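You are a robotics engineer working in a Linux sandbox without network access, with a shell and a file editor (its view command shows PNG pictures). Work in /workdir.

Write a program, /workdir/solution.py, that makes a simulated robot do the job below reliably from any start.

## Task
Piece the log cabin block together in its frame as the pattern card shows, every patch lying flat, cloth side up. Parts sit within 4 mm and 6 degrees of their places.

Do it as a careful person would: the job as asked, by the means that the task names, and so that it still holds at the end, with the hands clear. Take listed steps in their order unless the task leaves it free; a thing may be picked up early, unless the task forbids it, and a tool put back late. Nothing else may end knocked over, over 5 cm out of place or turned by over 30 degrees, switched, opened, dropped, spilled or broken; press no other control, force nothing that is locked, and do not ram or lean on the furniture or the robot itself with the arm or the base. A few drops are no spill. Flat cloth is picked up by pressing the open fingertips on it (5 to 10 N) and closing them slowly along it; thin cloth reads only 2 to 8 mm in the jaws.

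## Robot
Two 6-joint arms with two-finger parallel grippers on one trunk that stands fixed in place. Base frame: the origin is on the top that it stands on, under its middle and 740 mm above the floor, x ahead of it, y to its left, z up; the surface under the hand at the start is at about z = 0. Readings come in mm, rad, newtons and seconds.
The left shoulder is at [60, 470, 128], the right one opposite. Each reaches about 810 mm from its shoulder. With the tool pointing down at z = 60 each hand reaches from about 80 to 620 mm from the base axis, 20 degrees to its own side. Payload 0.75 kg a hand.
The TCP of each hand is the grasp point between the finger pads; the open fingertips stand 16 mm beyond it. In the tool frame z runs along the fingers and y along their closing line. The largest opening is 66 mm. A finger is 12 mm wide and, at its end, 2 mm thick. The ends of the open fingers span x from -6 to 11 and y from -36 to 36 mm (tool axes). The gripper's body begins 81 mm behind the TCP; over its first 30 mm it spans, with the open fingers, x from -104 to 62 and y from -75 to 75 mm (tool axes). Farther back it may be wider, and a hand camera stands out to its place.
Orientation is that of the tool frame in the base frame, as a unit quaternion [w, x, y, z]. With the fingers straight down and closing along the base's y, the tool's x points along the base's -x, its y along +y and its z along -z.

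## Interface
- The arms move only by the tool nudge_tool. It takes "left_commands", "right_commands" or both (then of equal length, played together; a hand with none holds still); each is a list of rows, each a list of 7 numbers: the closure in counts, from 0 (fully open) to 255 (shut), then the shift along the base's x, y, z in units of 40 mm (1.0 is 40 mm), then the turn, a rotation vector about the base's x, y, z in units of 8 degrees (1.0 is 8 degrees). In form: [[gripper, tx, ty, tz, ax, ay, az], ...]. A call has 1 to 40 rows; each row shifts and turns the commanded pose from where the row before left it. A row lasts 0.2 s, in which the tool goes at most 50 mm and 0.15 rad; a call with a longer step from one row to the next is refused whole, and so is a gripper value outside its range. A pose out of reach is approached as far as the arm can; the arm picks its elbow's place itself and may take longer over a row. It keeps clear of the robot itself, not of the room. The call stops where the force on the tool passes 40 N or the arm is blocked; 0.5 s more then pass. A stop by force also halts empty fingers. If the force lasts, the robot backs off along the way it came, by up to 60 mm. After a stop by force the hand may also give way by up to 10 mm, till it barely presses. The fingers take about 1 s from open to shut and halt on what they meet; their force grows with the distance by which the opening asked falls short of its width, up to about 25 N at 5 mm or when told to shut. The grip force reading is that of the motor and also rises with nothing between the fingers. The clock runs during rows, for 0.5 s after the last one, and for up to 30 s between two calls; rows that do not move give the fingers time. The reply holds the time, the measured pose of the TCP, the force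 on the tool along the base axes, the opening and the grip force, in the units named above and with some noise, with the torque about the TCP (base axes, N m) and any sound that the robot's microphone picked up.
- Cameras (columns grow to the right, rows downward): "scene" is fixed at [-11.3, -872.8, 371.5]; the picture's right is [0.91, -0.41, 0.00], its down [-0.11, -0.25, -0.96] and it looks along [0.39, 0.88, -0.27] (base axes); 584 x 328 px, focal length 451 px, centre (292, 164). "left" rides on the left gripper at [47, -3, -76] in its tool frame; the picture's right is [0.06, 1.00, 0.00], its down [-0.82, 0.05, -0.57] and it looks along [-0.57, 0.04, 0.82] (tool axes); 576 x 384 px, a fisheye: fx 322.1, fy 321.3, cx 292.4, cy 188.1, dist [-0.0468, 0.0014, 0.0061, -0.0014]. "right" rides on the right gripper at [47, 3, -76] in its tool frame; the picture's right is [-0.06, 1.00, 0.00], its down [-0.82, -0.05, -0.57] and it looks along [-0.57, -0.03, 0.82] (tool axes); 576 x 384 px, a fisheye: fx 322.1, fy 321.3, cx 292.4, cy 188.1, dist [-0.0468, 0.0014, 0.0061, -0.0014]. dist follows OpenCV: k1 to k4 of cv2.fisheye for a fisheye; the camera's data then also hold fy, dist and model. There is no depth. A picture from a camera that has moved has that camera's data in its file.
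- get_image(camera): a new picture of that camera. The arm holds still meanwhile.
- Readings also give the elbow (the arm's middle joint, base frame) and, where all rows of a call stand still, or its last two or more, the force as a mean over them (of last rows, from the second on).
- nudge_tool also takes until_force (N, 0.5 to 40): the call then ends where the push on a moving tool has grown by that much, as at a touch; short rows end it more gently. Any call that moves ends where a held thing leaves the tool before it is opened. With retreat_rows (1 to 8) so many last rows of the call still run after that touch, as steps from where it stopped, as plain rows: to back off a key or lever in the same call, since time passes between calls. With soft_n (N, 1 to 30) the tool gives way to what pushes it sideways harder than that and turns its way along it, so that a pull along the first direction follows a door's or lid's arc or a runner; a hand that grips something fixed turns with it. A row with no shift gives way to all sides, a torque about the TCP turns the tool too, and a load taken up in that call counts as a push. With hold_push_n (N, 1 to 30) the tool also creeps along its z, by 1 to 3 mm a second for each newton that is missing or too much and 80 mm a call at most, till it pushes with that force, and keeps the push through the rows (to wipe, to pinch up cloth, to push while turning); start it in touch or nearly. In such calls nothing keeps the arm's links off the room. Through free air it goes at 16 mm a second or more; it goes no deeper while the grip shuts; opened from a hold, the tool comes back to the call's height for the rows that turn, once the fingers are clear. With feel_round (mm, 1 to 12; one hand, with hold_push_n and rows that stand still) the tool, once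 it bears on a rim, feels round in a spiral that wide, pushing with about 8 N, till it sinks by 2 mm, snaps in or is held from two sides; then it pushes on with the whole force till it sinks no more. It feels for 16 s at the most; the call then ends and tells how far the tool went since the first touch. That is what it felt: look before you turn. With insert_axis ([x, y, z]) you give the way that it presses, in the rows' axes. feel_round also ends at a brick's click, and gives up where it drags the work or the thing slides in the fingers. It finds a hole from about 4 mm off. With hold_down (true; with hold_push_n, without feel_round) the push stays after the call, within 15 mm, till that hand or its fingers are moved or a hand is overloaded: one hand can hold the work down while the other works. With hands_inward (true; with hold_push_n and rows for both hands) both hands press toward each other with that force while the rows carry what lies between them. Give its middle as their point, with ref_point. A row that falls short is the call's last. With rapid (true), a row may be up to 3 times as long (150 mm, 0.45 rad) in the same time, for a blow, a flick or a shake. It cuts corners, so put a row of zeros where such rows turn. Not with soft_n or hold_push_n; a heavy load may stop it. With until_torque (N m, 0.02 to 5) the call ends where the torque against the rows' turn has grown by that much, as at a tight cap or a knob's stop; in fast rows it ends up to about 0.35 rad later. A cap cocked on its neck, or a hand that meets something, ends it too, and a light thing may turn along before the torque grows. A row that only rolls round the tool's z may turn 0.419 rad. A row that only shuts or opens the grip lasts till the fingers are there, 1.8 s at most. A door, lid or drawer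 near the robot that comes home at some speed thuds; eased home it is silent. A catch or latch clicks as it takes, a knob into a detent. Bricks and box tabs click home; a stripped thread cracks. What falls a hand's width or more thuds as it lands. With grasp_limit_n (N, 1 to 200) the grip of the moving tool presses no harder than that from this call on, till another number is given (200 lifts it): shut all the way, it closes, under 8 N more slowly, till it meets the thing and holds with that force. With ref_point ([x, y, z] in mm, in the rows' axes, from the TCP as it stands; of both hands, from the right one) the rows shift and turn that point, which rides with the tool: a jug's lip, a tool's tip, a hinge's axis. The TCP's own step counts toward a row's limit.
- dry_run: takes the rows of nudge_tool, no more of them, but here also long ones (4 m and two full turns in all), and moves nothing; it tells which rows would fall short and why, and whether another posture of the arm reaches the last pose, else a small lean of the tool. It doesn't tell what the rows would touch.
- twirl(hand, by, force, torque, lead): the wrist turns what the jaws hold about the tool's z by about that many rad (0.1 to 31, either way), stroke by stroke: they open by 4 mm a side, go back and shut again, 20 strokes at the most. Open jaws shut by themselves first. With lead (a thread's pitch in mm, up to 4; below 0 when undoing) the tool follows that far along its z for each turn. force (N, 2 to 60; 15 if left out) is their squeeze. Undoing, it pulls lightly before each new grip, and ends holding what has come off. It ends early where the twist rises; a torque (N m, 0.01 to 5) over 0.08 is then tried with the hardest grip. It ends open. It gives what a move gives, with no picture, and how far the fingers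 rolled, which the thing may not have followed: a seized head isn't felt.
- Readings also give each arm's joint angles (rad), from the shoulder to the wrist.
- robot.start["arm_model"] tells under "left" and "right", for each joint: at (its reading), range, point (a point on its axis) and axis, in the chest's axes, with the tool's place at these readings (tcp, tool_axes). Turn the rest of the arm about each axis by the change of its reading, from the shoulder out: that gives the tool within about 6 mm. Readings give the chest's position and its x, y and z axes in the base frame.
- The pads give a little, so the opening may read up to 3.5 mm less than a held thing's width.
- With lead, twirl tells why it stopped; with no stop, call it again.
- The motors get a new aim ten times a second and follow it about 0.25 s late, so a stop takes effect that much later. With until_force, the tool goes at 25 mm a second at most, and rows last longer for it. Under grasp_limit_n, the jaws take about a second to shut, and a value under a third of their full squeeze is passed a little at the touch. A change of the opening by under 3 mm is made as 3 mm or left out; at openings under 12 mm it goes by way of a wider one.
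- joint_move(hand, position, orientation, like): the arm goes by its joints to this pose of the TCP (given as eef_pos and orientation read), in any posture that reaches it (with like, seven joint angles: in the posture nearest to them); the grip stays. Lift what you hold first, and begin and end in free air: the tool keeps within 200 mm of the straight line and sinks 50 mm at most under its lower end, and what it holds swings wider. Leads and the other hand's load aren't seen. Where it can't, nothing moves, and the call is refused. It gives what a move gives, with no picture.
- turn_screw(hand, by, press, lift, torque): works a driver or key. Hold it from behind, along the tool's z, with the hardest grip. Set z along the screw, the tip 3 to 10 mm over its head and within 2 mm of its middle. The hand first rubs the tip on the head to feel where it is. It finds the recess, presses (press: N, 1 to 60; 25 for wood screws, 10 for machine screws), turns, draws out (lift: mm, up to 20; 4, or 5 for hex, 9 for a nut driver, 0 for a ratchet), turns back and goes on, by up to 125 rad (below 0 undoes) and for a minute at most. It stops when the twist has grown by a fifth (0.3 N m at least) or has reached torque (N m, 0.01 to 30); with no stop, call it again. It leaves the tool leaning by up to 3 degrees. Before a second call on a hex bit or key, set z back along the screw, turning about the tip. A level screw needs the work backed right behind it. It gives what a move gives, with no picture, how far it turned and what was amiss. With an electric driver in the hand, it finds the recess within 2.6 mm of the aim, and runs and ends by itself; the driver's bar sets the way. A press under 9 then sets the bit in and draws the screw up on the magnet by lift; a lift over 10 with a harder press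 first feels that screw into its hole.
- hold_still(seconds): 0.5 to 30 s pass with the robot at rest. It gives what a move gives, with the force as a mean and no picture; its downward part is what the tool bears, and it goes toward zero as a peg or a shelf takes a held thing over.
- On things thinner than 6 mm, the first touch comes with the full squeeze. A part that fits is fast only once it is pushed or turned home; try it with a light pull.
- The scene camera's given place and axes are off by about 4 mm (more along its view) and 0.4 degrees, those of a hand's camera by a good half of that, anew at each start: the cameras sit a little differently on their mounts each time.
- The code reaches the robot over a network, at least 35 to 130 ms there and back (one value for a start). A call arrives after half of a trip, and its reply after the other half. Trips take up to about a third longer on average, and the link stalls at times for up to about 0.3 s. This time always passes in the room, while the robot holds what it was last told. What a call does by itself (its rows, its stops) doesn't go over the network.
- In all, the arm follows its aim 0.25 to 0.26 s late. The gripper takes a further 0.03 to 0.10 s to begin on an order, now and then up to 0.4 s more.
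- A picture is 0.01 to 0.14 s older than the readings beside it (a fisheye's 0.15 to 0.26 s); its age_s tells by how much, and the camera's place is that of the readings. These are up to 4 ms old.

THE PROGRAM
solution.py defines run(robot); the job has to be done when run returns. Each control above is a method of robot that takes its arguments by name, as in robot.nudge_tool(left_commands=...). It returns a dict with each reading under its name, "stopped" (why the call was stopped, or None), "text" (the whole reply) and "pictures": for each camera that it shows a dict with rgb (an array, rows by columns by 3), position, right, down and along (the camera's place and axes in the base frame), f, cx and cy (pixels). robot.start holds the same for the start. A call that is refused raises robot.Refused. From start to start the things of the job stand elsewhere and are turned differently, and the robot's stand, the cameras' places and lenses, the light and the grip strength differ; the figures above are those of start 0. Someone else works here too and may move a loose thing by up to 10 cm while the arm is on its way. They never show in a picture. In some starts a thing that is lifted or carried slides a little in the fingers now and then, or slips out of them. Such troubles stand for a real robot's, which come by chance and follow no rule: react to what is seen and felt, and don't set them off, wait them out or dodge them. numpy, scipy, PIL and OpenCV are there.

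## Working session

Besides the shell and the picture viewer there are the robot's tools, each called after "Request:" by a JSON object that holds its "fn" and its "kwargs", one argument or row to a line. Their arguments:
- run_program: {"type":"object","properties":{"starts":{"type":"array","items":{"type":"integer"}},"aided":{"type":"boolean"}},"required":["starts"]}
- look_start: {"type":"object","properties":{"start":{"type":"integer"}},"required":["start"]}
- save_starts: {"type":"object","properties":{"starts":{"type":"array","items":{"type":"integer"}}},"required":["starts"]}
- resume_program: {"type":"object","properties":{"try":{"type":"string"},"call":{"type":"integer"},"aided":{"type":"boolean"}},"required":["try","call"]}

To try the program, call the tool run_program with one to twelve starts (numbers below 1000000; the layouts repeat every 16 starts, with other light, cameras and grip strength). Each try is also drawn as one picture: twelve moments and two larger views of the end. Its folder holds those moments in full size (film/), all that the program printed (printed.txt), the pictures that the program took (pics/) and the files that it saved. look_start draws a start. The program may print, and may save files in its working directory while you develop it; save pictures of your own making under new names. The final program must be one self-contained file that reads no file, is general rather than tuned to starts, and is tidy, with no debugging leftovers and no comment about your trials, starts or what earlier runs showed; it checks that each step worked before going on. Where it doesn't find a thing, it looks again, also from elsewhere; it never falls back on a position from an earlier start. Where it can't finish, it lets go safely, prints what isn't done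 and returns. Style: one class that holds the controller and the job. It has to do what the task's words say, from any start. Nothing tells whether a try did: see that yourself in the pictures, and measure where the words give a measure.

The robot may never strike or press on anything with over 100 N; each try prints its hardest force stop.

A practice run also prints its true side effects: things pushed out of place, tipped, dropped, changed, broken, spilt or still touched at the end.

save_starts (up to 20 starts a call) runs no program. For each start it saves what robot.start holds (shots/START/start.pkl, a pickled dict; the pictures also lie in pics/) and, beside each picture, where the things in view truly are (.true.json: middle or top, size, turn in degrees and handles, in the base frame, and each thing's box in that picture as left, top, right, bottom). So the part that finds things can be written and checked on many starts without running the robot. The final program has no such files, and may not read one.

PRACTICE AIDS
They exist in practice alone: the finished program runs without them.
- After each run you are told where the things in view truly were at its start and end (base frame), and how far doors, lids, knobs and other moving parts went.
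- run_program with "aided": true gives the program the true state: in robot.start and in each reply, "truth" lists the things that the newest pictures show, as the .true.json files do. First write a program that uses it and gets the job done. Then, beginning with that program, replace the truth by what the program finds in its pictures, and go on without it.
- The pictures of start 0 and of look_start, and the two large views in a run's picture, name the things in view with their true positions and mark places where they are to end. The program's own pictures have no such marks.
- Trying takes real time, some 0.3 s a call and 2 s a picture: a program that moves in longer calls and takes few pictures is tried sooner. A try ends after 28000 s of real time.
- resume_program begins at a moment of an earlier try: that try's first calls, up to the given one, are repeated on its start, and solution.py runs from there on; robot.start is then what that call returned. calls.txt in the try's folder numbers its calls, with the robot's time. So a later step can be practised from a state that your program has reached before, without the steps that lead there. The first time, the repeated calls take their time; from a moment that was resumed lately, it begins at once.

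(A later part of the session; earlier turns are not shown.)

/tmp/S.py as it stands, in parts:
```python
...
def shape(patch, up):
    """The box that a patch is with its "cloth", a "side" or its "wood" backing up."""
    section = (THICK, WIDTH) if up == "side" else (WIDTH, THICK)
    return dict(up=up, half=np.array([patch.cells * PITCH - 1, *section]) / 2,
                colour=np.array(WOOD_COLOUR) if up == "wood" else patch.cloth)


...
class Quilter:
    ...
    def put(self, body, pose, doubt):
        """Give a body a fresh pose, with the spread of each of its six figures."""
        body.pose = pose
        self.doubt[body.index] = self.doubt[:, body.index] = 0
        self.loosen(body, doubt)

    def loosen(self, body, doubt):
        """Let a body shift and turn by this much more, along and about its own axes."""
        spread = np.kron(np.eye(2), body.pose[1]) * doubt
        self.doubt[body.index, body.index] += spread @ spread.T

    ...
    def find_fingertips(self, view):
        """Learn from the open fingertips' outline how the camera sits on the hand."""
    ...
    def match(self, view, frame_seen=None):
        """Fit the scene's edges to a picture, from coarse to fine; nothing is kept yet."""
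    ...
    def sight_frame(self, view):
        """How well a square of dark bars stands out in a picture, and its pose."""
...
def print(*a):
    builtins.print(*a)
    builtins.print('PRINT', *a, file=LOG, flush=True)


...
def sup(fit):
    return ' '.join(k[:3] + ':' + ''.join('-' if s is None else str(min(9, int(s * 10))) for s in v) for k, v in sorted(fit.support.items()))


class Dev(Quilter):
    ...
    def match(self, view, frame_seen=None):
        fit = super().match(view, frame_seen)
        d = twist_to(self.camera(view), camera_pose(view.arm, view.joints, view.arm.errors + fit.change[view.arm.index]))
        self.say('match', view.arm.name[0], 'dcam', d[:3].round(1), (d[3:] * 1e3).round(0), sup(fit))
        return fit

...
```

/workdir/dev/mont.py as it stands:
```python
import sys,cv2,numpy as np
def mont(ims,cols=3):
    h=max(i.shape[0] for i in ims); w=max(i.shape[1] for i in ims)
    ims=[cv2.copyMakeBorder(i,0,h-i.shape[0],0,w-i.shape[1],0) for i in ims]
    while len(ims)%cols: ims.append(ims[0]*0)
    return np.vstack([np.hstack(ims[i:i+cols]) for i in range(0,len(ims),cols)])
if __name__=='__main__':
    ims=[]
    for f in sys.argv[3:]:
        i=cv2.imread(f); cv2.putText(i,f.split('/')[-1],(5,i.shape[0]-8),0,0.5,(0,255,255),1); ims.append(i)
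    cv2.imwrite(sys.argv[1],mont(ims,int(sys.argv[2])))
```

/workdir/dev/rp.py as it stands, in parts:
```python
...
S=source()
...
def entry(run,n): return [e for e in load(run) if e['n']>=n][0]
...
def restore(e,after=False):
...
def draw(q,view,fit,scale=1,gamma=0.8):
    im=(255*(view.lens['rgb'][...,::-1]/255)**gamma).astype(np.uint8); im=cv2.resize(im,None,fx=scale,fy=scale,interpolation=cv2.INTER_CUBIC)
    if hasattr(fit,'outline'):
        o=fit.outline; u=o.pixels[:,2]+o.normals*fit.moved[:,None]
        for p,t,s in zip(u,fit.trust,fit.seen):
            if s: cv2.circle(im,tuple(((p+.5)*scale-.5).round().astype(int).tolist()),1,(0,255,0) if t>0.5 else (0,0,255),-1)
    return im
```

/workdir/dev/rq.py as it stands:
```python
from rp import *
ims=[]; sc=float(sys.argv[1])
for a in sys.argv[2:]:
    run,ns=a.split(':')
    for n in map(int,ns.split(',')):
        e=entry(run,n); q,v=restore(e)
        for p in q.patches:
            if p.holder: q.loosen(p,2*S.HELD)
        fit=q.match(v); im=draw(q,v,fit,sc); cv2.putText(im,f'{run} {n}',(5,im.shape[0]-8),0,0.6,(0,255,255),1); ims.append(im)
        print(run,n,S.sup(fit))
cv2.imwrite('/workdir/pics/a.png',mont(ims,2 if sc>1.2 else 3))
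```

Request:
{"fn": "run_program", "kwargs": {
  "starts": [1,2,3,5,6,8],
  "aided": true
}}

```text
start 1: the program ran to its end; ended at 2094 s after 962 calls; force stops 0; side effects: none; picture: runs/013_start1/film.png
truly, at the start (base frame, mm): red patch square middle [397.0, 136.0, 9.0], turned -163.0 degrees; cream patch square middle [248.0, -490.0, 9.0], turned 178.0 degrees; yellow patch strip middle [477.0, 89.0, 9.0], turned -42.0 degrees; green patch strip middle [329.0, -507.0, 9.0], turned -2.0 degrees; teal patch strip middle [449.0, -271.0, 9.0], turned 76.0 degrees; pink patch strip middle [384.0, 367.0, 9.0], turned 5.0 degrees; white patch strip middle [298.0, -247.0, 9.0], turned -3.0 degrees; blue patch strip middle [240.0, 196.0, 9.0], turned 133.0 degrees; purple patch strip middle [213.0, 335.0, 9.0], turned -29.0 degrees; orange patch strip middle [511.0, -489.0, 9.0], turned -105.0 degrees; beige patch strip middle [430.0, 248.0, 9.0], turned -14.0 degrees; brown patch strip middle [276.0, -348.0, 9.0], turned -14.0 degrees; black patch strip middle [261.0, 63.0, 9.0], turned -3.0 degrees; block frame middle [360.0, -95.0, 9.0], turned -90.0 degrees; pattern card middle [675.0, -101.0, 133.0], turned -94.0 degrees
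truly, at the end (base frame, mm): red patch square middle [397.0, 136.0, 9.0], turned -163.0 degrees; cream patch square middle [358.0, -124.0, 17.0], turned -90.0 degrees; yellow patch strip middle [389.0, -108.0, 17.0], turned -90.0 degrees; green patch strip middle [373.0, -65.0, 17.0], turned 0.0 degrees; teal patch strip middle [329.0, -94.0, 17.0], turned 90.0 degrees; pink patch strip middle [360.0, -152.0, 17.0], turned -180.0 degrees; white patch strip middle [418.0, -107.0, 17.0], turned 90.0 degrees; blue patch strip middle [375.0, -36.0, 17.0], turned 0.0 degrees; purple patch strip middle [213.0, 335.0, 9.0], turned -29.0 degrees; orange patch strip middle [360.0, -179.0, 17.0], turned 180.0 degrees; beige patch strip middle [182.0, -32.0, 9.0], turned -85.0 degrees; brown patch strip middle [373.0, -9.0, 17.0], turned 180.0 degrees; black patch strip middle [274.0, -95.0, 17.0], turned -90.0 degrees; peg board middle [335.0, 830.0, 12.0], turned -90.0 degrees
the fingers do not get down round the beige patch
the beige patch is not where it was
the fingers do not get down round the beige patch
the beige patch is not where it should be
the beige patch is not where it was
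the beige patch is not where it was
the beige patch is not where it was
the beige patch is not where it was
the orange patch is not where it was
the purple patch is not where it was
the purple patch is not where it was
the purple patch is not where it was
the purple patch is not where it was
the purple patch is not where it was
the purple patch is not where it was
the purple patch is not where it was
the purple patch is not where it was
the blue patch is not where it was
the blue patch is not where it was
the blue patch is not where it was
the blue patch is not where it was
the pink patch is not where it should be
the yellow patch is not where it was
the yellow patch is not where it should be
the yellow patch is not where it should be
the yellow patch is not where it should be
the yellow patch is not where it should be
the yellow patch is not where it should be
the yellow patch is not where it should be
the fingers do not get down round the yellow patch
the yellow patch is not where it was
the red patch is not where it was
the red patch is not where it should be
the red patch is not where it should be
the red patch is not where it should be
the red patch is not where it should be
the red patch is not where it should be
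the red patch is not where it should be
the red patch is not where it should be
the red patch is not where it should be
the red patch is not where it should be
the red patch is not where it should be
the red patch is not where it should be
the red patch is not where it should be
the red patch is not where it should be
the red patch is not where it should be
the red patch is not where it should be
Not in place: red, purple, beige

start 2: the program ran to its end; ended at 764 s after 454 calls; force stops 0; side effects: none; picture: runs/013_start2/film.png
truly, at the start (base frame, mm): red patch square middle [386.0, 418.0, 9.0], turned 39.0 degrees; cream patch square middle [299.0, -179.0, 9.0], turned 119.0 degrees; yellow patch strip middle [591.0, 325.0, 9.0], turned 85.0 degrees; green patch strip middle [517.0, -371.0, 9.0], turned 89.0 degrees; teal patch strip middle [460.0, -395.0, 9.0], turned 95.0 degrees; pink patch strip middle [423.0, 282.0, 9.0], turned 155.0 degrees; white patch strip middle [140.0, -99.0, 9.0], turned -81.0 degrees; blue patch strip middle [217.0, 229.0, 9.0], turned 12.0 degrees; purple patch strip middle [263.0, 397.0, 9.0], turned -137.0 degrees; orange patch strip middle [276.0, -322.0, 9.0], turned -103.0 degrees; beige patch strip middle [231.0, 299.0, 9.0], turned -4.0 degrees; brown patch strip middle [429.0, -260.0, 9.0], turned 170.0 degrees; black patch strip middle [394.0, 197.0, 9.0], turned 1.0 degrees; block frame middle [360.0, 5.0, 9.0], turned -90.0 degrees; pattern card middle [687.0, -35.0, 133.0], turned -96.0 degrees
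truly, at the end (base frame, mm): red patch square middle [361.0, 5.0, 17.0], turned -1.0 degrees; cream patch square middle [360.0, -25.0, 17.0], turned 180.0 degrees; yellow patch strip middle [391.0, -10.0, 17.0], turned 90.0 degrees; green patch strip middle [373.0, 34.0, 17.0], turned 0.0 degrees; teal patch strip middle [331.0, 5.0, 17.0], turned 90.0 degrees; pink patch strip middle [361.0, -53.0, 17.0], turned 0.0 degrees; white patch strip middle [419.0, -9.0, 17.0], turned -90.0 degrees; blue patch strip middle [375.0, 62.0, 17.0], turned 0.0 degrees; purple patch strip middle [303.0, 5.0, 17.0], turned 90.0 degrees; orange patch strip middle [362.0, -81.0, 17.0], turned -180.0 degrees; beige patch strip middle [446.0, -9.0, 17.0], turned 90.0 degrees; brown patch strip middle [374.0, 90.0, 17.0], turned 0.0 degrees; black patch strip middle [275.0, 4.0, 17.0], turned -90.0 degrees
The block is pieced together.

start 3: the program ran to its end; ended at 737 s after 427 calls; force stops 0; side effects: none; picture: runs/013_start3/film.png
truly, at the start (base frame, mm): red patch square middle [494.0, 200.0, 9.0], turned 127.0 degrees; cream patch square middle [520.0, -125.0, 9.0], turned -100.0 degrees; yellow patch strip middle [474.0, 410.0, 9.0], turned -58.0 degrees; green patch strip middle [616.0, -313.0, 9.0], turned -59.0 degrees; teal patch strip middle [516.0, -241.0, 9.0], turned 92.0 degrees; pink patch strip middle [158.0, 53.0, 9.0], turned 84.0 degrees; white patch strip middle [114.0, -55.0, 9.0], turned -164.0 degrees; blue patch strip middle [150.0, 286.0, 9.0], turned 99.0 degrees; purple patch strip middle [313.0, 432.0, 9.0], turned -93.0 degrees; orange patch strip middle [334.0, -378.0, 9.0], turned 177.0 degrees; beige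 patch strip middle [438.0, 281.0, 9.0], turned 12.0 degrees; brown patch strip middle [396.0, -254.0, 9.0], turned -66.0 degrees; black patch strip middle [338.0, 191.0, 9.0], turned 2.0 degrees; block frame middle [360.0, 5.0, 9.0], turned -90.0 degrees; pattern card middle [655.0, -23.0, 133.0], turned -92.0 degrees
truly, at the end (base frame, mm): red patch square middle [363.0, 4.0, 17.0], turned 90.0 degrees; cream patch square middle [361.0, -25.0, 17.0], turned -92.0 degrees; yellow patch strip middle [392.0, -10.0, 17.0], turned 90.0 degrees; green patch strip middle [616.0, -313.0, 9.0], turned -59.0 degrees; teal patch strip middle [332.0, 4.0, 17.0], turned 90.0 degrees; pink patch strip middle [362.0, -53.0, 17.0], turned 0.0 degrees; white patch strip middle [419.0, -9.0, 17.0], turned 90.0 degrees; blue patch strip middle [376.0, 62.0, 17.0], turned 180.0 degrees; purple patch strip middle [304.0, 4.0, 17.0], turned -91.0 degrees; orange patch strip middle [362.0, -81.0, 17.0], turned -180.0 degrees; beige patch strip middle [446.0, -8.0, 17.0], turned 90.0 degrees; brown patch strip middle [374.0, 90.0, 17.0], turned 0.0 degrees; black patch strip middle [276.0, 5.0, 17.0], turned -90.0 degrees
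the purple patch is not seen in the fingers
the right arm cannot reach [649.  37. 112.]
the right arm cannot reach [649.  37. 112.]
the right arm cannot reach [649.  37. 112.]
the right arm cannot reach [649.  37. 112.]
the right arm cannot reach [649.  37. 112.]
the right arm cannot reach [649.  37. 112.]
the right arm cannot reach [649.  37. 112.]
the right arm cannot reach [649.  37. 112.]
the right arm cannot reach [649.  37. 112.]
the right arm cannot reach [649.  37. 112.]
the right arm cannot reach [649.  37. 112.]
the right arm cannot reach [649.  37. 112.]
the right arm cannot reach [649.  37. 112.]
the right arm cannot reach [649.  37. 112.]
the right arm cannot reach [649.  37. 112.]
the right arm cannot reach [649.  37. 112.]
Not in place: green

start 5: the program ran to its end; ended at 670 s after 392 calls; force stops 0; side effects: none; picture: runs/013_start5/film.png
truly, at the start (base frame, mm): red patch square middle [246.0, 269.0, 9.0], turned 34.0 degrees; cream patch square middle [128.0, -193.0, 9.0], turned -164.0 degrees; yellow patch strip middle [336.0, 396.0, 9.0], turned -52.0 degrees; green patch strip middle [466.0, -210.0, 9.0], turned -137.0 degrees; teal patch strip middle [476.0, -35.0, 9.0], turned 83.0 degrees; pink patch strip middle [463.0, 169.0, 9.0], turned 81.0 degrees; white patch strip middle [312.0, -157.0, 9.0], turned -13.0 degrees; blue patch strip middle [349.0, 256.0, 9.0], turned -155.0 degrees; purple patch strip middle [471.0, 450.0, 9.0], turned 14.0 degrees; orange patch strip middle [210.0, -325.0, 9.0], turned -139.0 degrees; beige patch strip middle [117.0, 284.0, 9.0], turned 171.0 degrees; brown patch strip middle [339.0, -367.0, 9.0], turned 95.0 degrees; black patch strip middle [228.0, 171.0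, 9.0], turned 1.0 degrees; block frame middle [310.0, 5.0, 9.0], turned -90.0 degrees; pattern card middle [641.0, 29.0, 133.0], turned -95.0 degrees
truly, at the end (base frame, mm): red patch square middle [311.0, 6.0, 17.0], turned 1.0 degrees; cream patch square middle [311.0, -25.0, 17.0], turned 180.0 degrees; yellow patch strip middle [342.0, -9.0, 17.0], turned -90.0 degrees; green patch strip middle [325.0, 33.0, 17.0], turned -180.0 degrees; teal patch strip middle [280.0, 5.0, 17.0], turned -90.0 degrees; pink patch strip middle [312.0, -53.0, 17.0], turned 0.0 degrees; white patch strip middle [369.0, -9.0, 17.0], turned 90.0 degrees; blue patch strip middle [325.0, 62.0, 17.0], turned -180.0 degrees; purple patch strip middle [253.0, 5.0, 17.0], turned -90.0 degrees; orange patch strip middle [311.0, -81.0, 17.0], turned -180.0 degrees; beige patch strip middle [396.0, -9.0, 17.0], turned -90.0 degrees; brown patch strip middle [323.0, 90.0, 17.0], turned -180.0 degrees; black patch strip middle [225.0, 4.0, 17.0], turned -90.0 degrees
The block is pieced together.

start 6: the program ran to its end; ended at 1204 s after 642 calls; force stops 0; side effects: none; picture: runs/013_start6/film.png
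truly, at the start (base frame, mm): red patch square middle [203.0, 210.0, 9.0], turned 79.0 degrees; cream patch square middle [223.0, -501.0, 9.0], turned 148.0 degrees; yellow patch strip middle [551.0, 283.0, 9.0], turned -79.0 degrees; green patch strip middle [558.0, -345.0, 9.0], turned -168.0 degrees; teal patch strip middle [384.0, -400.0, 9.0], turned 124.0 degrees; pink patch strip middle [318.0, 358.0, 9.0], turned 62.0 degrees; white patch strip middle [237.0, -381.0, 9.0], turned 172.0 degrees; blue patch strip middle [151.0, 296.0, 9.0], turned 130.0 degrees; purple patch strip middle [455.0, 371.0, 9.0], turned 17.0 degrees; orange patch strip middle [309.0, -260.0, 9.0], turned -3.0 degrees; beige patch strip middle [354.0, 196.0, 9.0], turned -177.0 degrees; brown patch strip middle [407.0, -311.0, 9.0], turned 2.0 degrees; black patch strip middle [231.0, 93.0, 9.0], turned -23.0 degrees; block frame middle [360.0, -95.0, 9.0], turned -90.0 degrees; pattern card middle [637.0, -49.0, 133.0], turned -102.0 degrees
truly, at the end (base frame, mm): red patch square middle [361.0, -94.0, 17.0], turned -90.0 degrees; cream patch square middle [362.0, -123.0, 17.0], turned -90.0 degrees; yellow patch strip middle [390.0, -108.0, 17.0], turned 90.0 degrees; green patch strip middle [605.0, -344.0, 9.0], turned -167.0 degrees; teal patch strip middle [331.0, -94.0, 17.0], turned -90.0 degrees; pink patch strip middle [360.0, -152.0, 17.0], turned 180.0 degrees; white patch strip middle [419.0, -109.0, 17.0], turned -90.0 degrees; blue patch strip middle [375.0, -36.0, 17.0], turned 0.0 degrees; purple patch strip middle [303.0, -94.0, 17.0], turned 90.0 degrees; orange patch strip middle [360.0, -180.0, 17.0], turned 0.0 degrees; beige patch strip middle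 [446.0, -107.0, 17.0], turned 90.0 degrees; brown patch strip middle [375.0, -9.0, 17.0], turned 0.0 degrees; black patch strip middle [276.0, -94.0, 17.0], turned -90.0 degrees; peg board middle [335.0, 830.0, 12.0], turned -90.0 degrees
the black patch is not where it was
the green patch is not where it should be
the green patch is not where it should be
the green patch is not where it should be
the green patch is not where it should be
the green patch is not where it should be
the green patch is not where it should be
the green patch is not where it should be
the green patch is not where it should be
Not in place: green

start 8: the program ran to its end; ended at 758 s after 459 calls; force stops 0; side effects: none; picture: runs/013_start8/film.png
truly, at the start (base frame, mm): red patch square middle [429.0, 341.0, 9.0], turned 21.0 degrees; cream patch square middle [461.0, -146.0, 9.0], turned 59.0 degrees; yellow patch strip middle [403.0, 493.0, 9.0], turned 2.0 degrees; green patch strip middle [437.0, -363.0, 9.0], turned -139.0 degrees; teal patch strip middle [517.0, -146.0, 9.0], turned -89.0 degrees; pink patch strip middle [334.0, 406.0, 9.0], turned 131.0 degrees; white patch strip middle [339.0, -301.0, 9.0], turned -1.0 degrees; blue patch strip middle [190.0, 232.0, 9.0], turned -92.0 degrees; purple patch strip middle [550.0, 401.0, 9.0], turned 57.0 degrees; orange patch strip middle [365.0, -224.0, 9.0], turned -166.0 degrees; beige patch strip middle [357.0, 271.0, 9.0], turned 0.0 degrees; brown patch strip middle [137.0, -301.0, 9.0], turned 159.0 degrees; black patch strip middle [343.0, 199.0, 9.0], turned 10.0 degrees; block frame middle [360.0, 5.0, 9.0], turned -90.0 degrees; pattern card middle [666.0, 47.0, 133.0], turned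 -85.0 degrees
truly, at the end (base frame, mm): red patch square middle [361.0, 5.0, 17.0], turned -180.0 degrees; cream patch square middle [360.0, -26.0, 17.0], turned 90.0 degrees; yellow patch strip middle [391.0, -10.0, 17.0], turned 90.0 degrees; green patch strip middle [374.0, 34.0, 17.0], turned -1.0 degrees; teal patch strip middle [330.0, 4.0, 17.0], turned -90.0 degrees; pink patch strip middle [362.0, -53.0, 17.0], turned 0.0 degrees; white patch strip middle [418.0, -9.0, 17.0], turned -90.0 degrees; blue patch strip middle [375.0, 62.0, 17.0], turned 0.0 degrees; purple patch strip middle [302.0, 3.0, 17.0], turned -90.0 degrees; orange patch strip middle [360.0, -81.0, 17.0], turned -180.0 degrees; beige patch strip middle [446.0, -8.0, 17.0], turned 90.0 degrees; brown patch strip middle [374.0, 90.0, 17.0], turned 0.0 degrees; black patch strip middle [275.0, 5.0, 17.0], turned -90.0 degrees
the purple patch is not seen in the fingers
the pink patch slipped out of the fingers
The block is pieced together.
```

```bash
cd /workdir; sed -n 1,125p runs/013_start1/say.txt | cut -c1-200
```

```text
[2 #1]   travel r [ 300. -471.  256.] err [-0.3 -0.6 -1.6] [-2.  6.  1.]
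[5 #2]   travel l [288. 114. 256.] err [ 1.6 -1.5 -3.1] [ 6. -6.  5.]
[5 #3] match l dcam [-1.1  4.9 10.9] [ -3. -28.  -2.] fra:8577
[9 #4]   travel l [275. -18. 167.] err [ 0.3 -0.5 -2.9] [ 1. -2. -4.]
[9 #5] match l dcam [-0.2 -2.2 -1.2] [-5.  3. 70.] fra:3845
[13 #6]   travel l [400.  51. 170.] err [0.  1.  0.1] [ 1. -2.  1.]
[13 #7] match l dcam [ 9.1 -0.3 -2.7] [ 8.  3. -4.] fra:6233
[21 #8]   travel l [392. -68. 149.] err [ 0.5 -1.5 -1.1] [-10.  -5.  -6.]
[21 #9] match l dcam [ 2.9 12.7  7.6] [-10. -10.  20.] fra:1533
[28 #10]   travel l [426.  10. 237.] err [-0.8 -1.1  4. ] [-13.  -8.  -1.]
[28 #11]   card 0.34 hidden 0.02 [608.72 -79.8    0.  ] True
[28 #11]   card 0.30 hidden 0.02 [611.72 -85.8    0.03] True
[34 #12]   travel l [302. 472. 258.] err [ 2.1  2.2 -0.2] [ 3. -0. -3.]
[38 #13]   travel r [ 367. -131.  208.] err [-2.2 -1.2  0.8] [-4.  4. -4.]
[38 #14] match r dcam [10.   6.6 -4.5] [ 17. -38.   4.] fra:7888
[43 #15]   travel r [330. -49. 203.] err [ 1.6  1.9 -0.1] [6. 0. 1.]
[43 #16] match r dcam [-7.4  2.1 -0.4] [-18.   4. -13.] fra:8587
[52 #17]   travel r [ 421. -118.  199.] err [-0.1  0.5 -4.2] [-2.  2. -2.]
[52 #18] match r dcam [-0.9  0.  -0.1] [-1. -0. -2.] fra:7887
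[56 #19]   travel r [354. -94. 214.] err [1.8 2.1 2.7] [ 9. -5.  0.]
[56 #20] match r dcam [ 0.2 -0.3 -0.7] [-1. -2. -4.] fra:8888
[58 #21]   travel r [ 463. -147.  310.] err [-0.3 -0.   0.1] [ 0. -4.  3.]
[58 #22]   sight 18.0 bla 1.06[ 608. -193.] bro 1.07[ 593. -221.] bei 0.98[ 586. -221.] ora 0.21[ 525. -486.] whi 0.17[ 305. -247.] pin 1.42[ 286. -233.] tea 1.45[ 463. -269.] cre 0.59[ 289. -248.]
[58 #22] match r dcam [ 0.4 -1.3 -0.2] [ 4. -0. -3.] fra:7887 ora:8799 whi:9798
[63 #23]   travel r [ 533. -416.  308.] err [ 1.4 -1.7  0.7] [-0.  1.  2.]
[63 #24]   sight 18.0 bla 1.49[ 911. -172.] bro 0.13[ 287. -349.] bei 0.96[ 374. -223.] tea 0.07[ 457. -269.] cre 0.48[ 356. -231.]
[63 #24] match r dcam [1.4 0.3 2. ] [-2. -4. -2.] bro:9999 fra:8898 ora:8898 tea:6848 whi:9896
[66 #25]   travel r [ 351. -305.  310.] err [-0.3 -0.   2.2] [2. 0. 2.]
[66 #26]   sight 18.0 bei 1.08[ 592. -105.] gre 0.03[ 341. -506.] cre 0.06[ 260. -490.]
[66 #26] match r dcam [ 0.1 -0.9  0.2] [ 0.  0. -2.] bro:8889 cre:9998 fra:8878 gre:9898 tea:8375 whi:7899
[70 #27]   travel r [ 240. -448.  308.] err [-0.3  0.3 -0.2] [-0. -4. -1.]
[70 #28]   sight 18.0 bei 1.06[ 242. -101.]
[70 #28] match r dcam [0.  0.5 0.1] [-3. -1.  1.] bro:98-9 cre:9999 fra:6888 gre:9849 ora:98-8 tea:8-6- whi:889-
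[74 #29]   travel r [ 194. -174.  309.] err [-2.2 -1.2  1.3] [ 2.  0. -2.]
[74 #30]   sight 18.0 bla 1.07[-57.  37.] bei 1.08[490. -61.] yel 0.19[478.  91.]
[74 #30] match r dcam [ 0.5 -0.6 -0.3] [ 1. -0. -2.] bro:89-8 fra:6888 whi:987- yel:98--
[78 #31]   travel r [428. -55. 216.] err [ 0.   1.3 -1.3] [ 5. -2.  2.]
[78 #32]   sight 18.0 bla 0.24[265.  61.] bei 0.88[375.  27.] blu 1.24[245. 187.] pin 1.44[595. -64.] red 0.15[400. 132.]
[78 #32] match r dcam [ 0.4 -1.1 -0.1] [ 1.  1. -3.] bla:8895 fra:7887 red:8949 yel:9888
[83 #33]   travel r [ 302. -468.  259.] err [1.6 1.8 0.5] [ 3. -3. -1.]
[86 #34]   travel l [413. 402. 299.] err [-2.4 -1.1  2.7] [-1.  3.  4.]
[86 #35]   sight 18.0 bei 1.11[425. 244.] pin 0.23[378. 366.]
[86 #35] match l dcam [ 1.5  7.9 -1.3] [-17.   1.  -2.] bla:68-8 fra:-888 pin:9888 red:8897 yel:47-8
[89 #36]   travel l [283. 293. 306.] err [-1.6  0.5 -0.7] [-2.  1. -3.]
[89 #37]   sight 18.0 bei 0.18[430. 263.] pur 0.11[205. 350.] blu 0.65[232. 210.]
[89 #37] match l dcam [-1.   0.3 -7. ] [-12.  -3.  13.] bei:8988 bla:066- fra:7547 pin:1744 pur:7888
[95 #38]   travel l [233. 454. 308.] err [1.1 1.  1. ] [7. 0. 3.]
[95 #39]   sight 18.0 blu 0.03[258. 207.]
[95 #39] match l dcam [ 3.7 -0.2  3.8] [-7. 19. 13.] bei:14-0 bla:77-- blu:7887 fra:1-87 pin:000- pur:3010 red:00--
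[95 #39] FOUND red est [399.4 137.2   9.4] yaw 20.9 tilt 0.1 | true [397.0, 136.0, 9.0] -163.0 tilt 0 err [2.4 1.2 0.4]
[95 #39] FOUND cream est [ 259.6 -490.2    9. ] yaw -1.3 tilt 0.0 | true [248.0, -490.0, 9.0] 178.0 tilt 0 err [11.6 -0.2  0. ]
[95 #39] FOUND yellow est [479.4  92.6   9. ] yaw 138.9 tilt 0.0 | true [477.0, 89.0, 9.0] -42.0 tilt 0 err [ 2.4  3.6 -0. ]
[95 #39] FOUND green est [ 341.  -505.4    9.1] yaw -1.1 tilt 0.1 | true [329.0, -507.0, 9.0] -2.0 tilt 0 err [12.   1.6  0.1]
[95 #39] FOUND teal est [ 457.4 -267.1    9. ] yaw 76.9 tilt 0.1 | true [449.0, -271.0, 9.0] 76.0 tilt 0 err [ 8.4  3.9 -0. ]
[95 #39] FOUND pink est [379.9 365.6   9.1] yaw 6.6 tilt 0.1 | true [384.0, 367.0, 9.0] 5.0 tilt 0 err [-4.1 -1.4  0.1]
[95 #39] FOUND white est [ 306.8 -245.6    9. ] yaw -2.4 tilt 0.1 | true [298.0, -247.0, 9.0] -3.0 tilt 0 err [8.8 1.4 0. ]
[95 #39] FOUND blue est [258.  197.4   9.1] yaw 135.2 tilt 0.2 | true [240.0, 196.0, 9.0] 133.0 tilt 0 err [18.   1.4  0.1]
[95 #39] FOUND purple est [206.3 343.3   9.1] yaw 152.5 tilt 0.2 | true [213.0, 335.0, 9.0] -29.0 tilt 0 err [-6.7  8.3  0.1]
[95 #39] FOUND orange est [ 522.6 -484.6    9. ] yaw 75.4 tilt 0.1 | true [511.0, -489.0, 9.0] -105.0 tilt 0 err [11.6  4.4 -0. ]
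[95 #39] FOUND beige est [427.6 261.1   9.1] yaw 167.4 tilt 0.4 | true [430.0, 248.0, 9.0] -14.0 tilt 0 err [-2.4 13.1  0.1]
[95 #39] FOUND brown est [ 285.3 -346.9    9.1] yaw 167.1 tilt 0.1 | true [276.0, -348.0, 9.0] -14.0 tilt 0 err [9.3 1.1 0.1]
[95 #39] FOUND black est [264.6  64.4   9. ] yaw -3.1 tilt 0.5 | true [261.0, 63.0, 9.0] -3.0 tilt 0 err [3.6 1.4 0. ]
[95 #39] ==== black right cost 0.3 lay lean -5 [ 5.35  0.   16.47] 46.0 [282. -93.  17.] 0.4s
[101 #40]   travel l [300. 470. 259.] err [0.2 0.5 1. ] [ 4. -8. -2.]
[106 #41]   travel r [302.   0. 161.] err [-1.8 -1.3 -0. ] [-5. -0. -3.]
[106 #42] match r dcam [ 0.2 -2.3 -0.2] [8. 2. 2.] bla:6858 blu:0300 fra:8877 pur:8778 red:2--- yel:8788
[110 #43]   travel r [258.  66.  53.] err [ 0.2  0.2 -1. ] [ 3. -1.  2.]
[110 #44] match r dcam [ 0.7  1.  -0.1] [ 0. -0. -2.] bla:889- blu:000- fra:5-88
[113 #46]   settle True (0.6 0.5 3.5|2) (-0.9 0.4 -2.5|-1)
[114 #47]   settle True (0.9 -0.4 0.1|-0)
[121 #50]   travel r [284. -89.  80.] err [ 0.2  1.1 -0.2] [ 0.  6. -2.]
[121 #51] match r dcam [-0.3  0.1  0.2] [-5. -2.  2.] bla:68-8 blu:-10- fra:0-78
[121 #51] WATCH black est [283.5 -93.6  64.4] yaw 90.9 tilt 0.3 held [ 2.2 -0.1 15.8] | true [278.0, -96.0, 64.0] -90.0 tilt 1 err [5.5 2.4 0.4]
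[124 #53]   settle True (0.5 -1.6 -0.7|-1) (-1.2 -1.2 -1.2|-1)
[124 #54] match r dcam [-0.4 -0.3 -0.4] [-1. -2.  0.] bla:78-8 fra:8388
[124 #54] WATCH black est [282.8 -97.4  37.6] yaw 90.8 tilt 0.7 held [ 2.1 -0.1 15.8] | true [277.0, -99.0, 38.0] -90.0 tilt 1 err [ 5.8  1.6 -0.4]
[128 #58]   settle True (0.2 0.7 0.7|0) (-0.8 1.4 0.9|-2) (-0.9 0.2 0.3|0) (-0.2 0.2 -1.3|0)
[129 #59]   glide [-0.6 -2.2 -0.4] [-7.  1.  1.] [-1.4, -4.0, -0.8]
[130 #60]   glide [-0.6 -1.5 -0.9] [-11.   1.   3.] [-3.0, -4.1, -0.9]
[131 #61]   glide [ 1.1 -0.4 -0.2] [-2.  2. -0.] [2.8, 4.3, -1.9]
[133 #63]   settle True (1.6 0.1 0.0|-1) (0.1 0.6 -0.1|-1)
[137 #67] match r dcam [-0.4 -0.5 -0.4] [ 1. -4.  1.] bla:58-8 blu:-00- fra:5788 red:6978
[142 #68]   travel r [336. -91. 211.] err [-2.1  0.1 -1. ] [-0.  2. -3.]
[142 #69] match r dcam [ 0.3 -2.4  0.1] [ 5.  3. -2.] bei:-6-- bla:7887 blu:0300 bro:8898 fra:8887 pur:878- red:8968 whi:878-
[142 #69] MEASURED black est [280.1 -93.9  17. ] yaw 90.7 tilt 0.0 off [-1.4 -0.6] | true [275.0, -95.0, 17.0] -90.0 tilt 0 err [5.1 1.1 0. ]
[142 #69] ==== brown right cost 0.1 lay lean 0 [ 4.   0.  16.7] 46.0 [378.  -8.  17.] 0.2s
[151 #70]   travel r [ 221. -332.  149.] err [1.5 0.  0.4] [ 2. -1.  3.]
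[151 #71] match r dcam [ 0.5 -0.4 -0.3] [-0. -2.  0.] bla:888- bro:8894 fra:8988 gre:-8-9 ora:98-- tea:875- whi:888-
[153 #72]   travel r [ 289. -346.   56.] err [0.6 1.3 2.2] [ 3.  0. -1.]
[153 #73] match r dcam [ 0.1 -0.   0.3] [-2.  1.  1.] bro:889- cre:9889 fra:-7-8 ora:88-- whi:89--
[154 #74]   settle True (1.5 -0.4 0.6|2)
[156 #75]   settle True (1.0 1.3 0.6|-3)
[166 #78]   travel r [373. -11.  78.] err [-1.  -0.4 -3. ] [-1.  3. -4.]
[166 #79] match r dcam [-0.3 -0.5 -0.2] [-1. -1.  1.] bro:78-8 fra:8888 red:7969 whi:-3--
[166 #79] WATCH brown est [376.4 -11.2  60.8] yaw -179.2 tilt 0.1 held [ 4.  0. 17.] | true [371.0, -14.0, 60.0] 180.0 tilt 0 err [5.4 2.8 0.8]
[167 #80]   settle True (-0.4 -0.0 -1.0|0)
[167 #81] match r dcam [ 0.2  0.1 -0.1] [ 0. -1.  0.] bla:---- bro:-8-- fra:78-8 red:797-
[167 #81] WATCH brown est [380.4 -10.1  37.8] yaw -179.1 tilt 0.1 held [ 4.1  0.  17. ] | true [375.0, -13.0, 37.0] 180.0 tilt 0 err [5.4 2.9 0.8]
[167 #81]   settle True 
[169 #82]   glide [-1.   0.5  1.9] [-2.  1.  7.] [3.8, 5.8, -0.6]
[170 #83]   glide [ 3.8 -1.4  2.4] [-1. -4. -3.] [5.4, 5.6, 0.1]
[171 #84]   glide [ 1.6 -2.   0.2] [ 2. -5. -1.] [-1.5, -4.4, -1.1]
[175 #88]   settle True (-1.1 -1.0 -0.5|6) (0.7 0.4 -0.6|3) (0.7 0.2 -0.2|3) (0.3 0.2 0.3|2)
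[178 #92] match r dcam [ 0.1 -0.1  0.2] [-1. -1.  1.] bla:68-9 bro:-9-9 fra:8888 red:7979
[186 #93]   travel r [305. -31. 180.] err [-1.9 -2.4  0.7] [-7.  2.  0.]
[186 #94] match r dcam [ 1.   0.3 -0.1] [-1.  1. -1.] bla:7889 blu:0301 bro:-8-8 fra:8888 ora:-8-- tea:978- whi:97-9 yel:8887
[189 #95]   travel r [326. -59. 177.] err [-1.2  2.5 -0.4] [-1. -3.  1.]
[189 #96] match r dcam [-0.7 -1.   0.2] [ 3. -2.  2.] bei:88-- bla:78-8 bro:-6-7 fra:8788 red:8979 tea:8786 yel:8888
[189 #96] MEASURED brown est [377.3  -6.5  17. ] yaw -179.2 tilt 0.0 off [-0.7  0.9] | true [373.0, -9.0, 17.0] 180.0 tilt 0 err [ 4.3  2.5 -0. ]
[189 #96] ==== beige left cost 3.0 set_down lean 0 [ 4.   0.  16.7] 46.0 [165. -20.   9.] 1.1s
[194 #97]   travel r [ 299. -470.  260.] err [-0.5  0.4  2. ] [4. 2. 4.]
[197 #98]   travel l [363. 277. 148.] err [ 0.1 -1.7  1.7] [-6. -5.  2.]
[197 #99] match l dcam [ 2.9  0.8 -3. ] [ 4.  1. -1.] bei:6886 blu:000- bro:9--- fra:1-97 pin:6978
[199 #100]   travel l [436. 259.  54.] err [ 1.8 -0.3  1.7] [-5. -4. -9.]
[199 #101] match l dcam [-1.1  1.4  2. ] [ 1. -1. -2.] bei:28-- pin:78-3 red:0010
[200 #102]   settle True (-0.1 -0.1 -0.5|0)
[205 #106]   settle False (2.7 -2.3 11.8|-13) (3.3 -2.6 11.7|-14) (3.9 -3.1 11.8|-12) (4.3 -3.3 11.9|-9)
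[205 #106]   settle False 
PRINT the fingers do not get down round the beige patch
[207 #108] match l dcam [0.5 0.7 0.1] [ 0. -1. -0.] bei:38-- pin:78-3 red:0010
[213 #109]   travel l [465. 194. 160.] err [ 0.9 -0.  -7.5] [-12.   2.   6.]
[213 #110] match l dcam [-0.5  0.6 -0.2] [ 2.  2. -3.] bei:5458 bro:0--- fra:1-02 pin:3651 pur:0200 red:1010
[225 #112]   travel l [469. 293. 180.] err [-1.   1.1 -1. ] [-4. -4. 10.]
[225 #113] match l dcam [-1.2  7.2 -4.9] [-14.  -8.  -3.] bei:185- bla:2268 blu:010- bro:98-0 fra:7177 pin:884- red:5420 whi:88--
[225 #113] MEASURED beige est [432.1 259.5   2.9] yaw 166.8 tilt 7.4 | true [435.0, 246.0, 9.0] -14.0 tilt 0 err [-2.9 13.5 -6.1]
```

```bash
cd /workdir/dev; python3 rq.py 1.2 13.1:3,5,7,9,14,16
```

```text
Traceback (most recent call last):
  File "/workdir/dev/rq.py", line 9, in <module>
    fit=q.match(v); im=draw(q,v,fit,sc); cv2.putText(im,f'{run} {n}',(5,im.shape[0]-8),0,0.6,(0,255,255),1); ims.append(im)
  File "/tmp/S.py", line 767, in match
    outline = self.outline(view, camera, boxes)
  File "/tmp/S.py", line 721, in outline
    owner = np.concatenate([np.full(len(edges), i) for i, _, edges in drawn])
ValueError: need at least one array to concatenate
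```

View /workdir/pics/a.png

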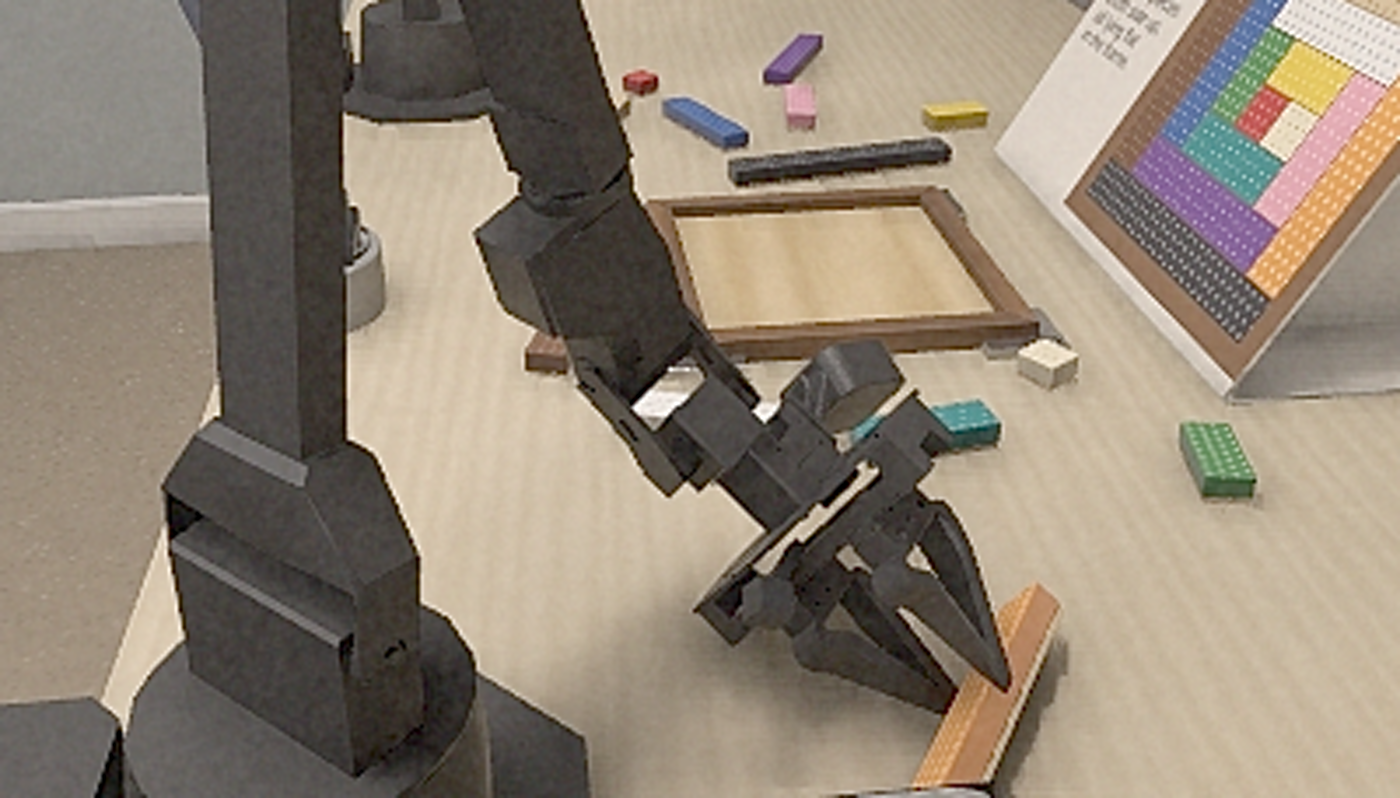

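```bash
cd /workdir/dev; cat > rq.py <<'EOF'
from rp import *
ims=[]; sc=float(sys.argv[1])
for a in sys.argv[2:]:
    run,ns=a.split(':')
    for n in map(int,ns.split(',')):
        e=entry(run,n); q,v=restore(e)
        for p in q.patches:
            if p.holder: q.loosen(p,2*S.HELD)
        pose=None
        if q.frame.pose is None:
            print('tips',q.find_fingertips(v),v.arm.errors[S.MOUNT]*[1,1,1,1e3,1e3,1e3]); score,pose=q.sight_frame(v); print(score,pose[0]); q.put(q.frame,pose,(40,40,.1,.001,.001,.2))
        fit=q.match(v,pose); im=draw(q,v,fit,sc); cv2.putText(im,f'{run} {n}',(5,im.shape[0]-8),0,0.6,(0,255,255),1); ims.append(im)
        print(run,n,S.sup(fit))
cv2.imwrite('/workdir/pics/a.png',mont(ims,2 if sc>1.2 else 3))
EOF
python3 rq.py 1.25 13.1:3,5,7,9
```

```text
tips True [-1.11 -2.73  2.29  2.2  -0.35 -0.66]
0.70064116 [361.94 -68.86   0.  ]
13.1 3 fra:8677
13.1 5 fra:3845
13.1 7 fra:6233
13.1 9 fra:1642
```

View /workdir/pics/a.png

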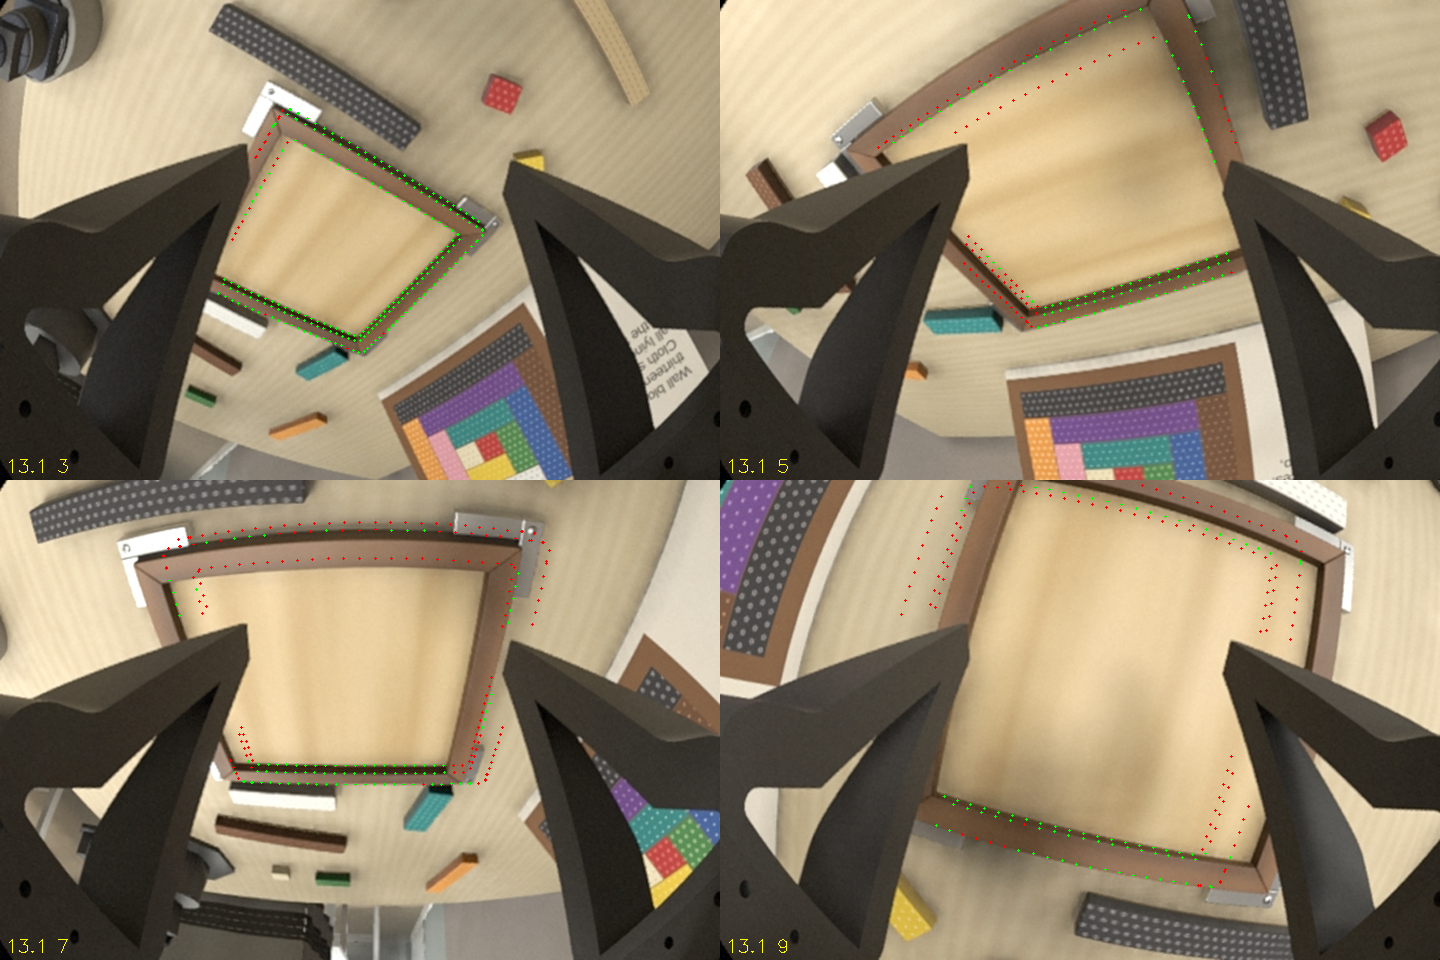

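```bash
cd /workdir; grep -n -m2 -B6 -A2 "cannot reach" runs/013_start3/say.txt | cut -c1-220; grep -n -B8 -A8 "not seen in" runs/013_start3/say.txt | cut -c1-200; echo; grep -n -m2 -B14 -A3 "green patch is not" runs/013_start6/say.txt | cut -c1-200
```

```text
322-[552 #332] match r dcam [-0.3 -0.2  0.2] [ 1. -1.  0.] bei:98-- bla:889- blu:689- bro:889- fra:---8 ora:-9-- pin:-8-9 pur:988- tea:7899 whi:88-9 yel:78--
323-[559 #333]   travel r [290. -32. 136.] err [-0.8  0.9  0.9] [ 5. -9.  2.]
324-[559 #334] match r dcam [ 0.3 -0.5  0.3] [ 2.  1. -0.] bei:989- bla:8787 blu:586- bro:788- cre:8897 fra:7778 ora:8888 pin:8879 pur:8798 tea:8769 whi:88-9
325-[559 #334] MEASURED teal est [332.1   4.5  17.1] yaw 89.6 tilt 0.0 off [-0.7 -0.3] | true [332.0, 4.0, 17.0] 90.0 tilt 0 err [0.1 0.5 0.1]
326-[559 #334] ==== green no plan
327-[559 #334] DRAG green [ 618.11 -311.58   17.85] [18.  0.]
328:PRINT the right arm cannot reach [649.  37. 112.]
329-[559 #334] ==== green no plan
330-[559 #334] DRAG green [ 618.11 -311.58   17.85] [18.  0.]
331:PRINT the right arm cannot reach [649.  37. 112.]
332-[559 #334] ==== green no plan
333-[559 #334] DRAG green [ 618.11 -311.58   17.85] [18.  0.]
198-[350 #193]   settle True (1.1 0.2 0.2|1)
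199-[358 #196]   travel l [305.  -0.  80.] err [-2.1 -1.4  0.3] [-1.  5. -7.]
200-[358 #197] match l dcam [-0.4 -0.3 -0.1] [-1. -1.  1.] bei:98-- bla:8--- fra:---8 pin:788- pur:78-9 whi:-7-7
201-[358 #197] WATCH purple est [304.8   3.8  65. ] yaw -89.9 tilt 0.3 held [ 4.2  0.  15.3] | true [304.0, 3.0, 65.0] -90.0 tilt 0 err [ 0.8  0.8 -0. ]
202-[360 #198]   settle True (-0.4 -0.7 0.4|2)
203-[360 #199] match l dcam [ 0.2 -0.3  0.4] [0. 1. 2.] bei:88-- bla:86-- fra:---7 pin:7--- pur:87-4 whi:-7--
204-[360 #199] match l dcam [ 0.2 -0.3  0.4] [0. 1. 2.] bei:88-- bla:86-- fra:---7 pin:7--- pur:88-4 whi:-7--
205-[360 #199] match l dcam [ 0.2 -0.3  0.4] [0. 1. 2.] bei:88-- bla:86-- fra:---7 ora:0--- pin:7--- pur:88-0 whi:-7--
206:PRINT the purple patch is not seen in the fingers
207-[364 #201]   travel l [307.  -2.  79.] err [ 0.6  0.1 -0.3] [-1. -2. -0.]
208-[365 #202]   settle True (0.8 -1.0 0.5|-0)
209-[366 #203]   settle True (-0.3 -0.6 0.2|0)
210-[368 #206] match l dcam [-0.1 -0.1 -0.1] [ 1.  1. -0.] bei:88-- bla:85-8 fra:---8 ora:887- pin:7-8- pur:97-8 whi:-7-6
211-[374 #207]   travel l [265.  -5. 179.] err [ 0.2 -0.5  1.9] [-10.  -4.  -5.]
212-[374 #208] match l dcam [-0.2  0.  -0.4] [ 1. -1. -2.] bei:98-9 bla:7789 blu:7-4- bro:7-8- fra:8767 ora:889- pur:9899 red:--88
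213-[374 #208] MEASURED purple est [306.6   4.3  17.2] yaw -89.5 tilt 0.0 off [ 1.8 -0.3] | true [306.0, 4.0, 17.0] -90.0 tilt 0 err [0.6 0.3 0.2]
214-[374 #208] DRAG purple [306.57   4.33  26.18] [-3.02  0.34]

356-[658 #379]   travel r [ 562. -359.   67.] err [ 0.7 -1.5 -0.2] [ 1. -2. -2.]
357-[658 #380] match r dcam [ 0.7 -0.1  0.2] [ 0. -0. -0.] fra:87-8 gre:8885
358-[661 #382]   settle True (-0.9 -0.2 0.6|3)
359-[662 #383]   glide [2.9 0.8 5.3] [  3. -11.  -4.] [-4.8, -0.2, 5.9]
360-[663 #384]   glide [2.5 2.3 5.1] [ -1. -10.   1.] [-6.4, -0.2, 7.5]
361-[665 #385]   glide [2.7 1.4 0.9] [-3. -4. -2.] [0.3, 0.4, -1.1]
362-[666 #387] match r dcam [-0.1 -0.2  0.2] [-0. -1.  0.] fra:86-8 gre:6600
363-[673 #388]   travel r [ 540. -363.  109.] err [2.  0.7 1.1] [  2. -11.   2.]
364-[673 #389] match r dcam [ 0.1  0.4 -0.1] [ 0. -0. -0.] fra:96-6 gre:5600
365-[677 #390]   travel r [ 582. -385.  118.] err [-0.3 -0.5  1.9] [ 5. -4.  1.]
366-[677 #391] match r dcam [0.  0.2 0.1] [-0. -1.  0.] fra:---8 gre:5600 yel:--9-
367-[685 #392]   travel r [ 562. -389.  111.] err [0.8 0.9 1.4] [ 5. -6.  2.]
368-[685 #393] match r dcam [ 0.1 -0.2  0.4] [-0.  1. -1.] bei:989- fra:8898 gre:4600 ora:97-9 pin:79-9 whi:998-
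369-[685 #393] MEASURED green unknown {'name': 'green patch strip', 'centre': [563.0, -345.0, 9.0], 'size': [55.0, 27.0, 18.0], 'yaw': -168.0, 'tilt': 0, 'foot_top_z': [0.0, 18.0]}
370:PRINT the green patch is not where it should be
371-[688 #394]   travel r [ 581. -358.  229.] err [ 1.7  0.3 -0.2] [ 6. -0. -5.]
372-[688 #395]   sight 18.0 gre 0.07[ 571. -352.]
373-[688 #395]   sight 26.0 gre 0.07[ 573. -351.]
--
384-[703 #399]   travel r [ 568. -357.   67.] err [ 1.2 -0.2 -1. ] [ 1. -8.  2.]
385-[703 #400] match r dcam [ 0.2 -0.1  0.2] [-0. -0. -0.] fra:87-8 gre:8785
386-[706 #402]   settle True (0.2 -0.5 0.1|-7)
387-[707 #403]   glide [1.3 0.3 4.8] [ 9. -9. -0.] [0.0, 0.2, 9.3]
388-[708 #404]   glide [1.3 0.7 5.2] [ 8. -5. -4.] [-5.2, 0.4, 3.6]
389-[710 #405]   glide [2.  0.5 0.2] [-1. -2.  4.] [-0.2, 0.5, -1.5]
390-[711 #407] match r dcam [-0.  -0.2  0.2] [ 0. -0.  0.] fra:87-8 gre:7700
391-[718 #408]   travel r [ 541. -364.  110.] err [1.5 0.5 1.1] [ -4. -10.  -1.]
392-[718 #409] match r dcam [-0.   0.3 -0. ] [0. 0. 0.] fra:-6-6 gre:7700
393-[722 #410]   travel r [ 583. -386.  117.] err [ 0.2 -1.3  0.2] [ 4.  1. -2.]
394-[722 #411] match r dcam [-0.3  0.2  0.2] [ 0.  1. -0.] fra:---8 gre:6700 yel:--9-
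395-[730 #412]   travel r [ 563. -391.  111.] err [-0.1  0.2  1.4] [ 6. -7.  3.]
396-[730 #413] match r dcam [ 0.2 -0.1  0.2] [ 0.  1. -1.] bei:989- fra:8898 gre:5700 ora:97-9 pin:79-9 whi:998-
397-[730 #413] MEASURED green unknown {'name': 'green patch strip', 'centre': [569.0, -345.0, 9.0], 'size': [55.0, 27.0, 18.0], 'yaw': -168.0, 'tilt': 0, 'foot_top_z': [0.0, 18.0]}
398:PRINT the green patch is not where it should be
399-[733 #414]   travel r [ 582. -358.  230.] err [0.  1.1 0.8] [ 3. -3. -2.]
400-[733 #415]   sight 18.0 gre 0.11[ 576. -350.]
401-[733 #415]   sight 26.0 gre 0.11[ 576. -350.]
```

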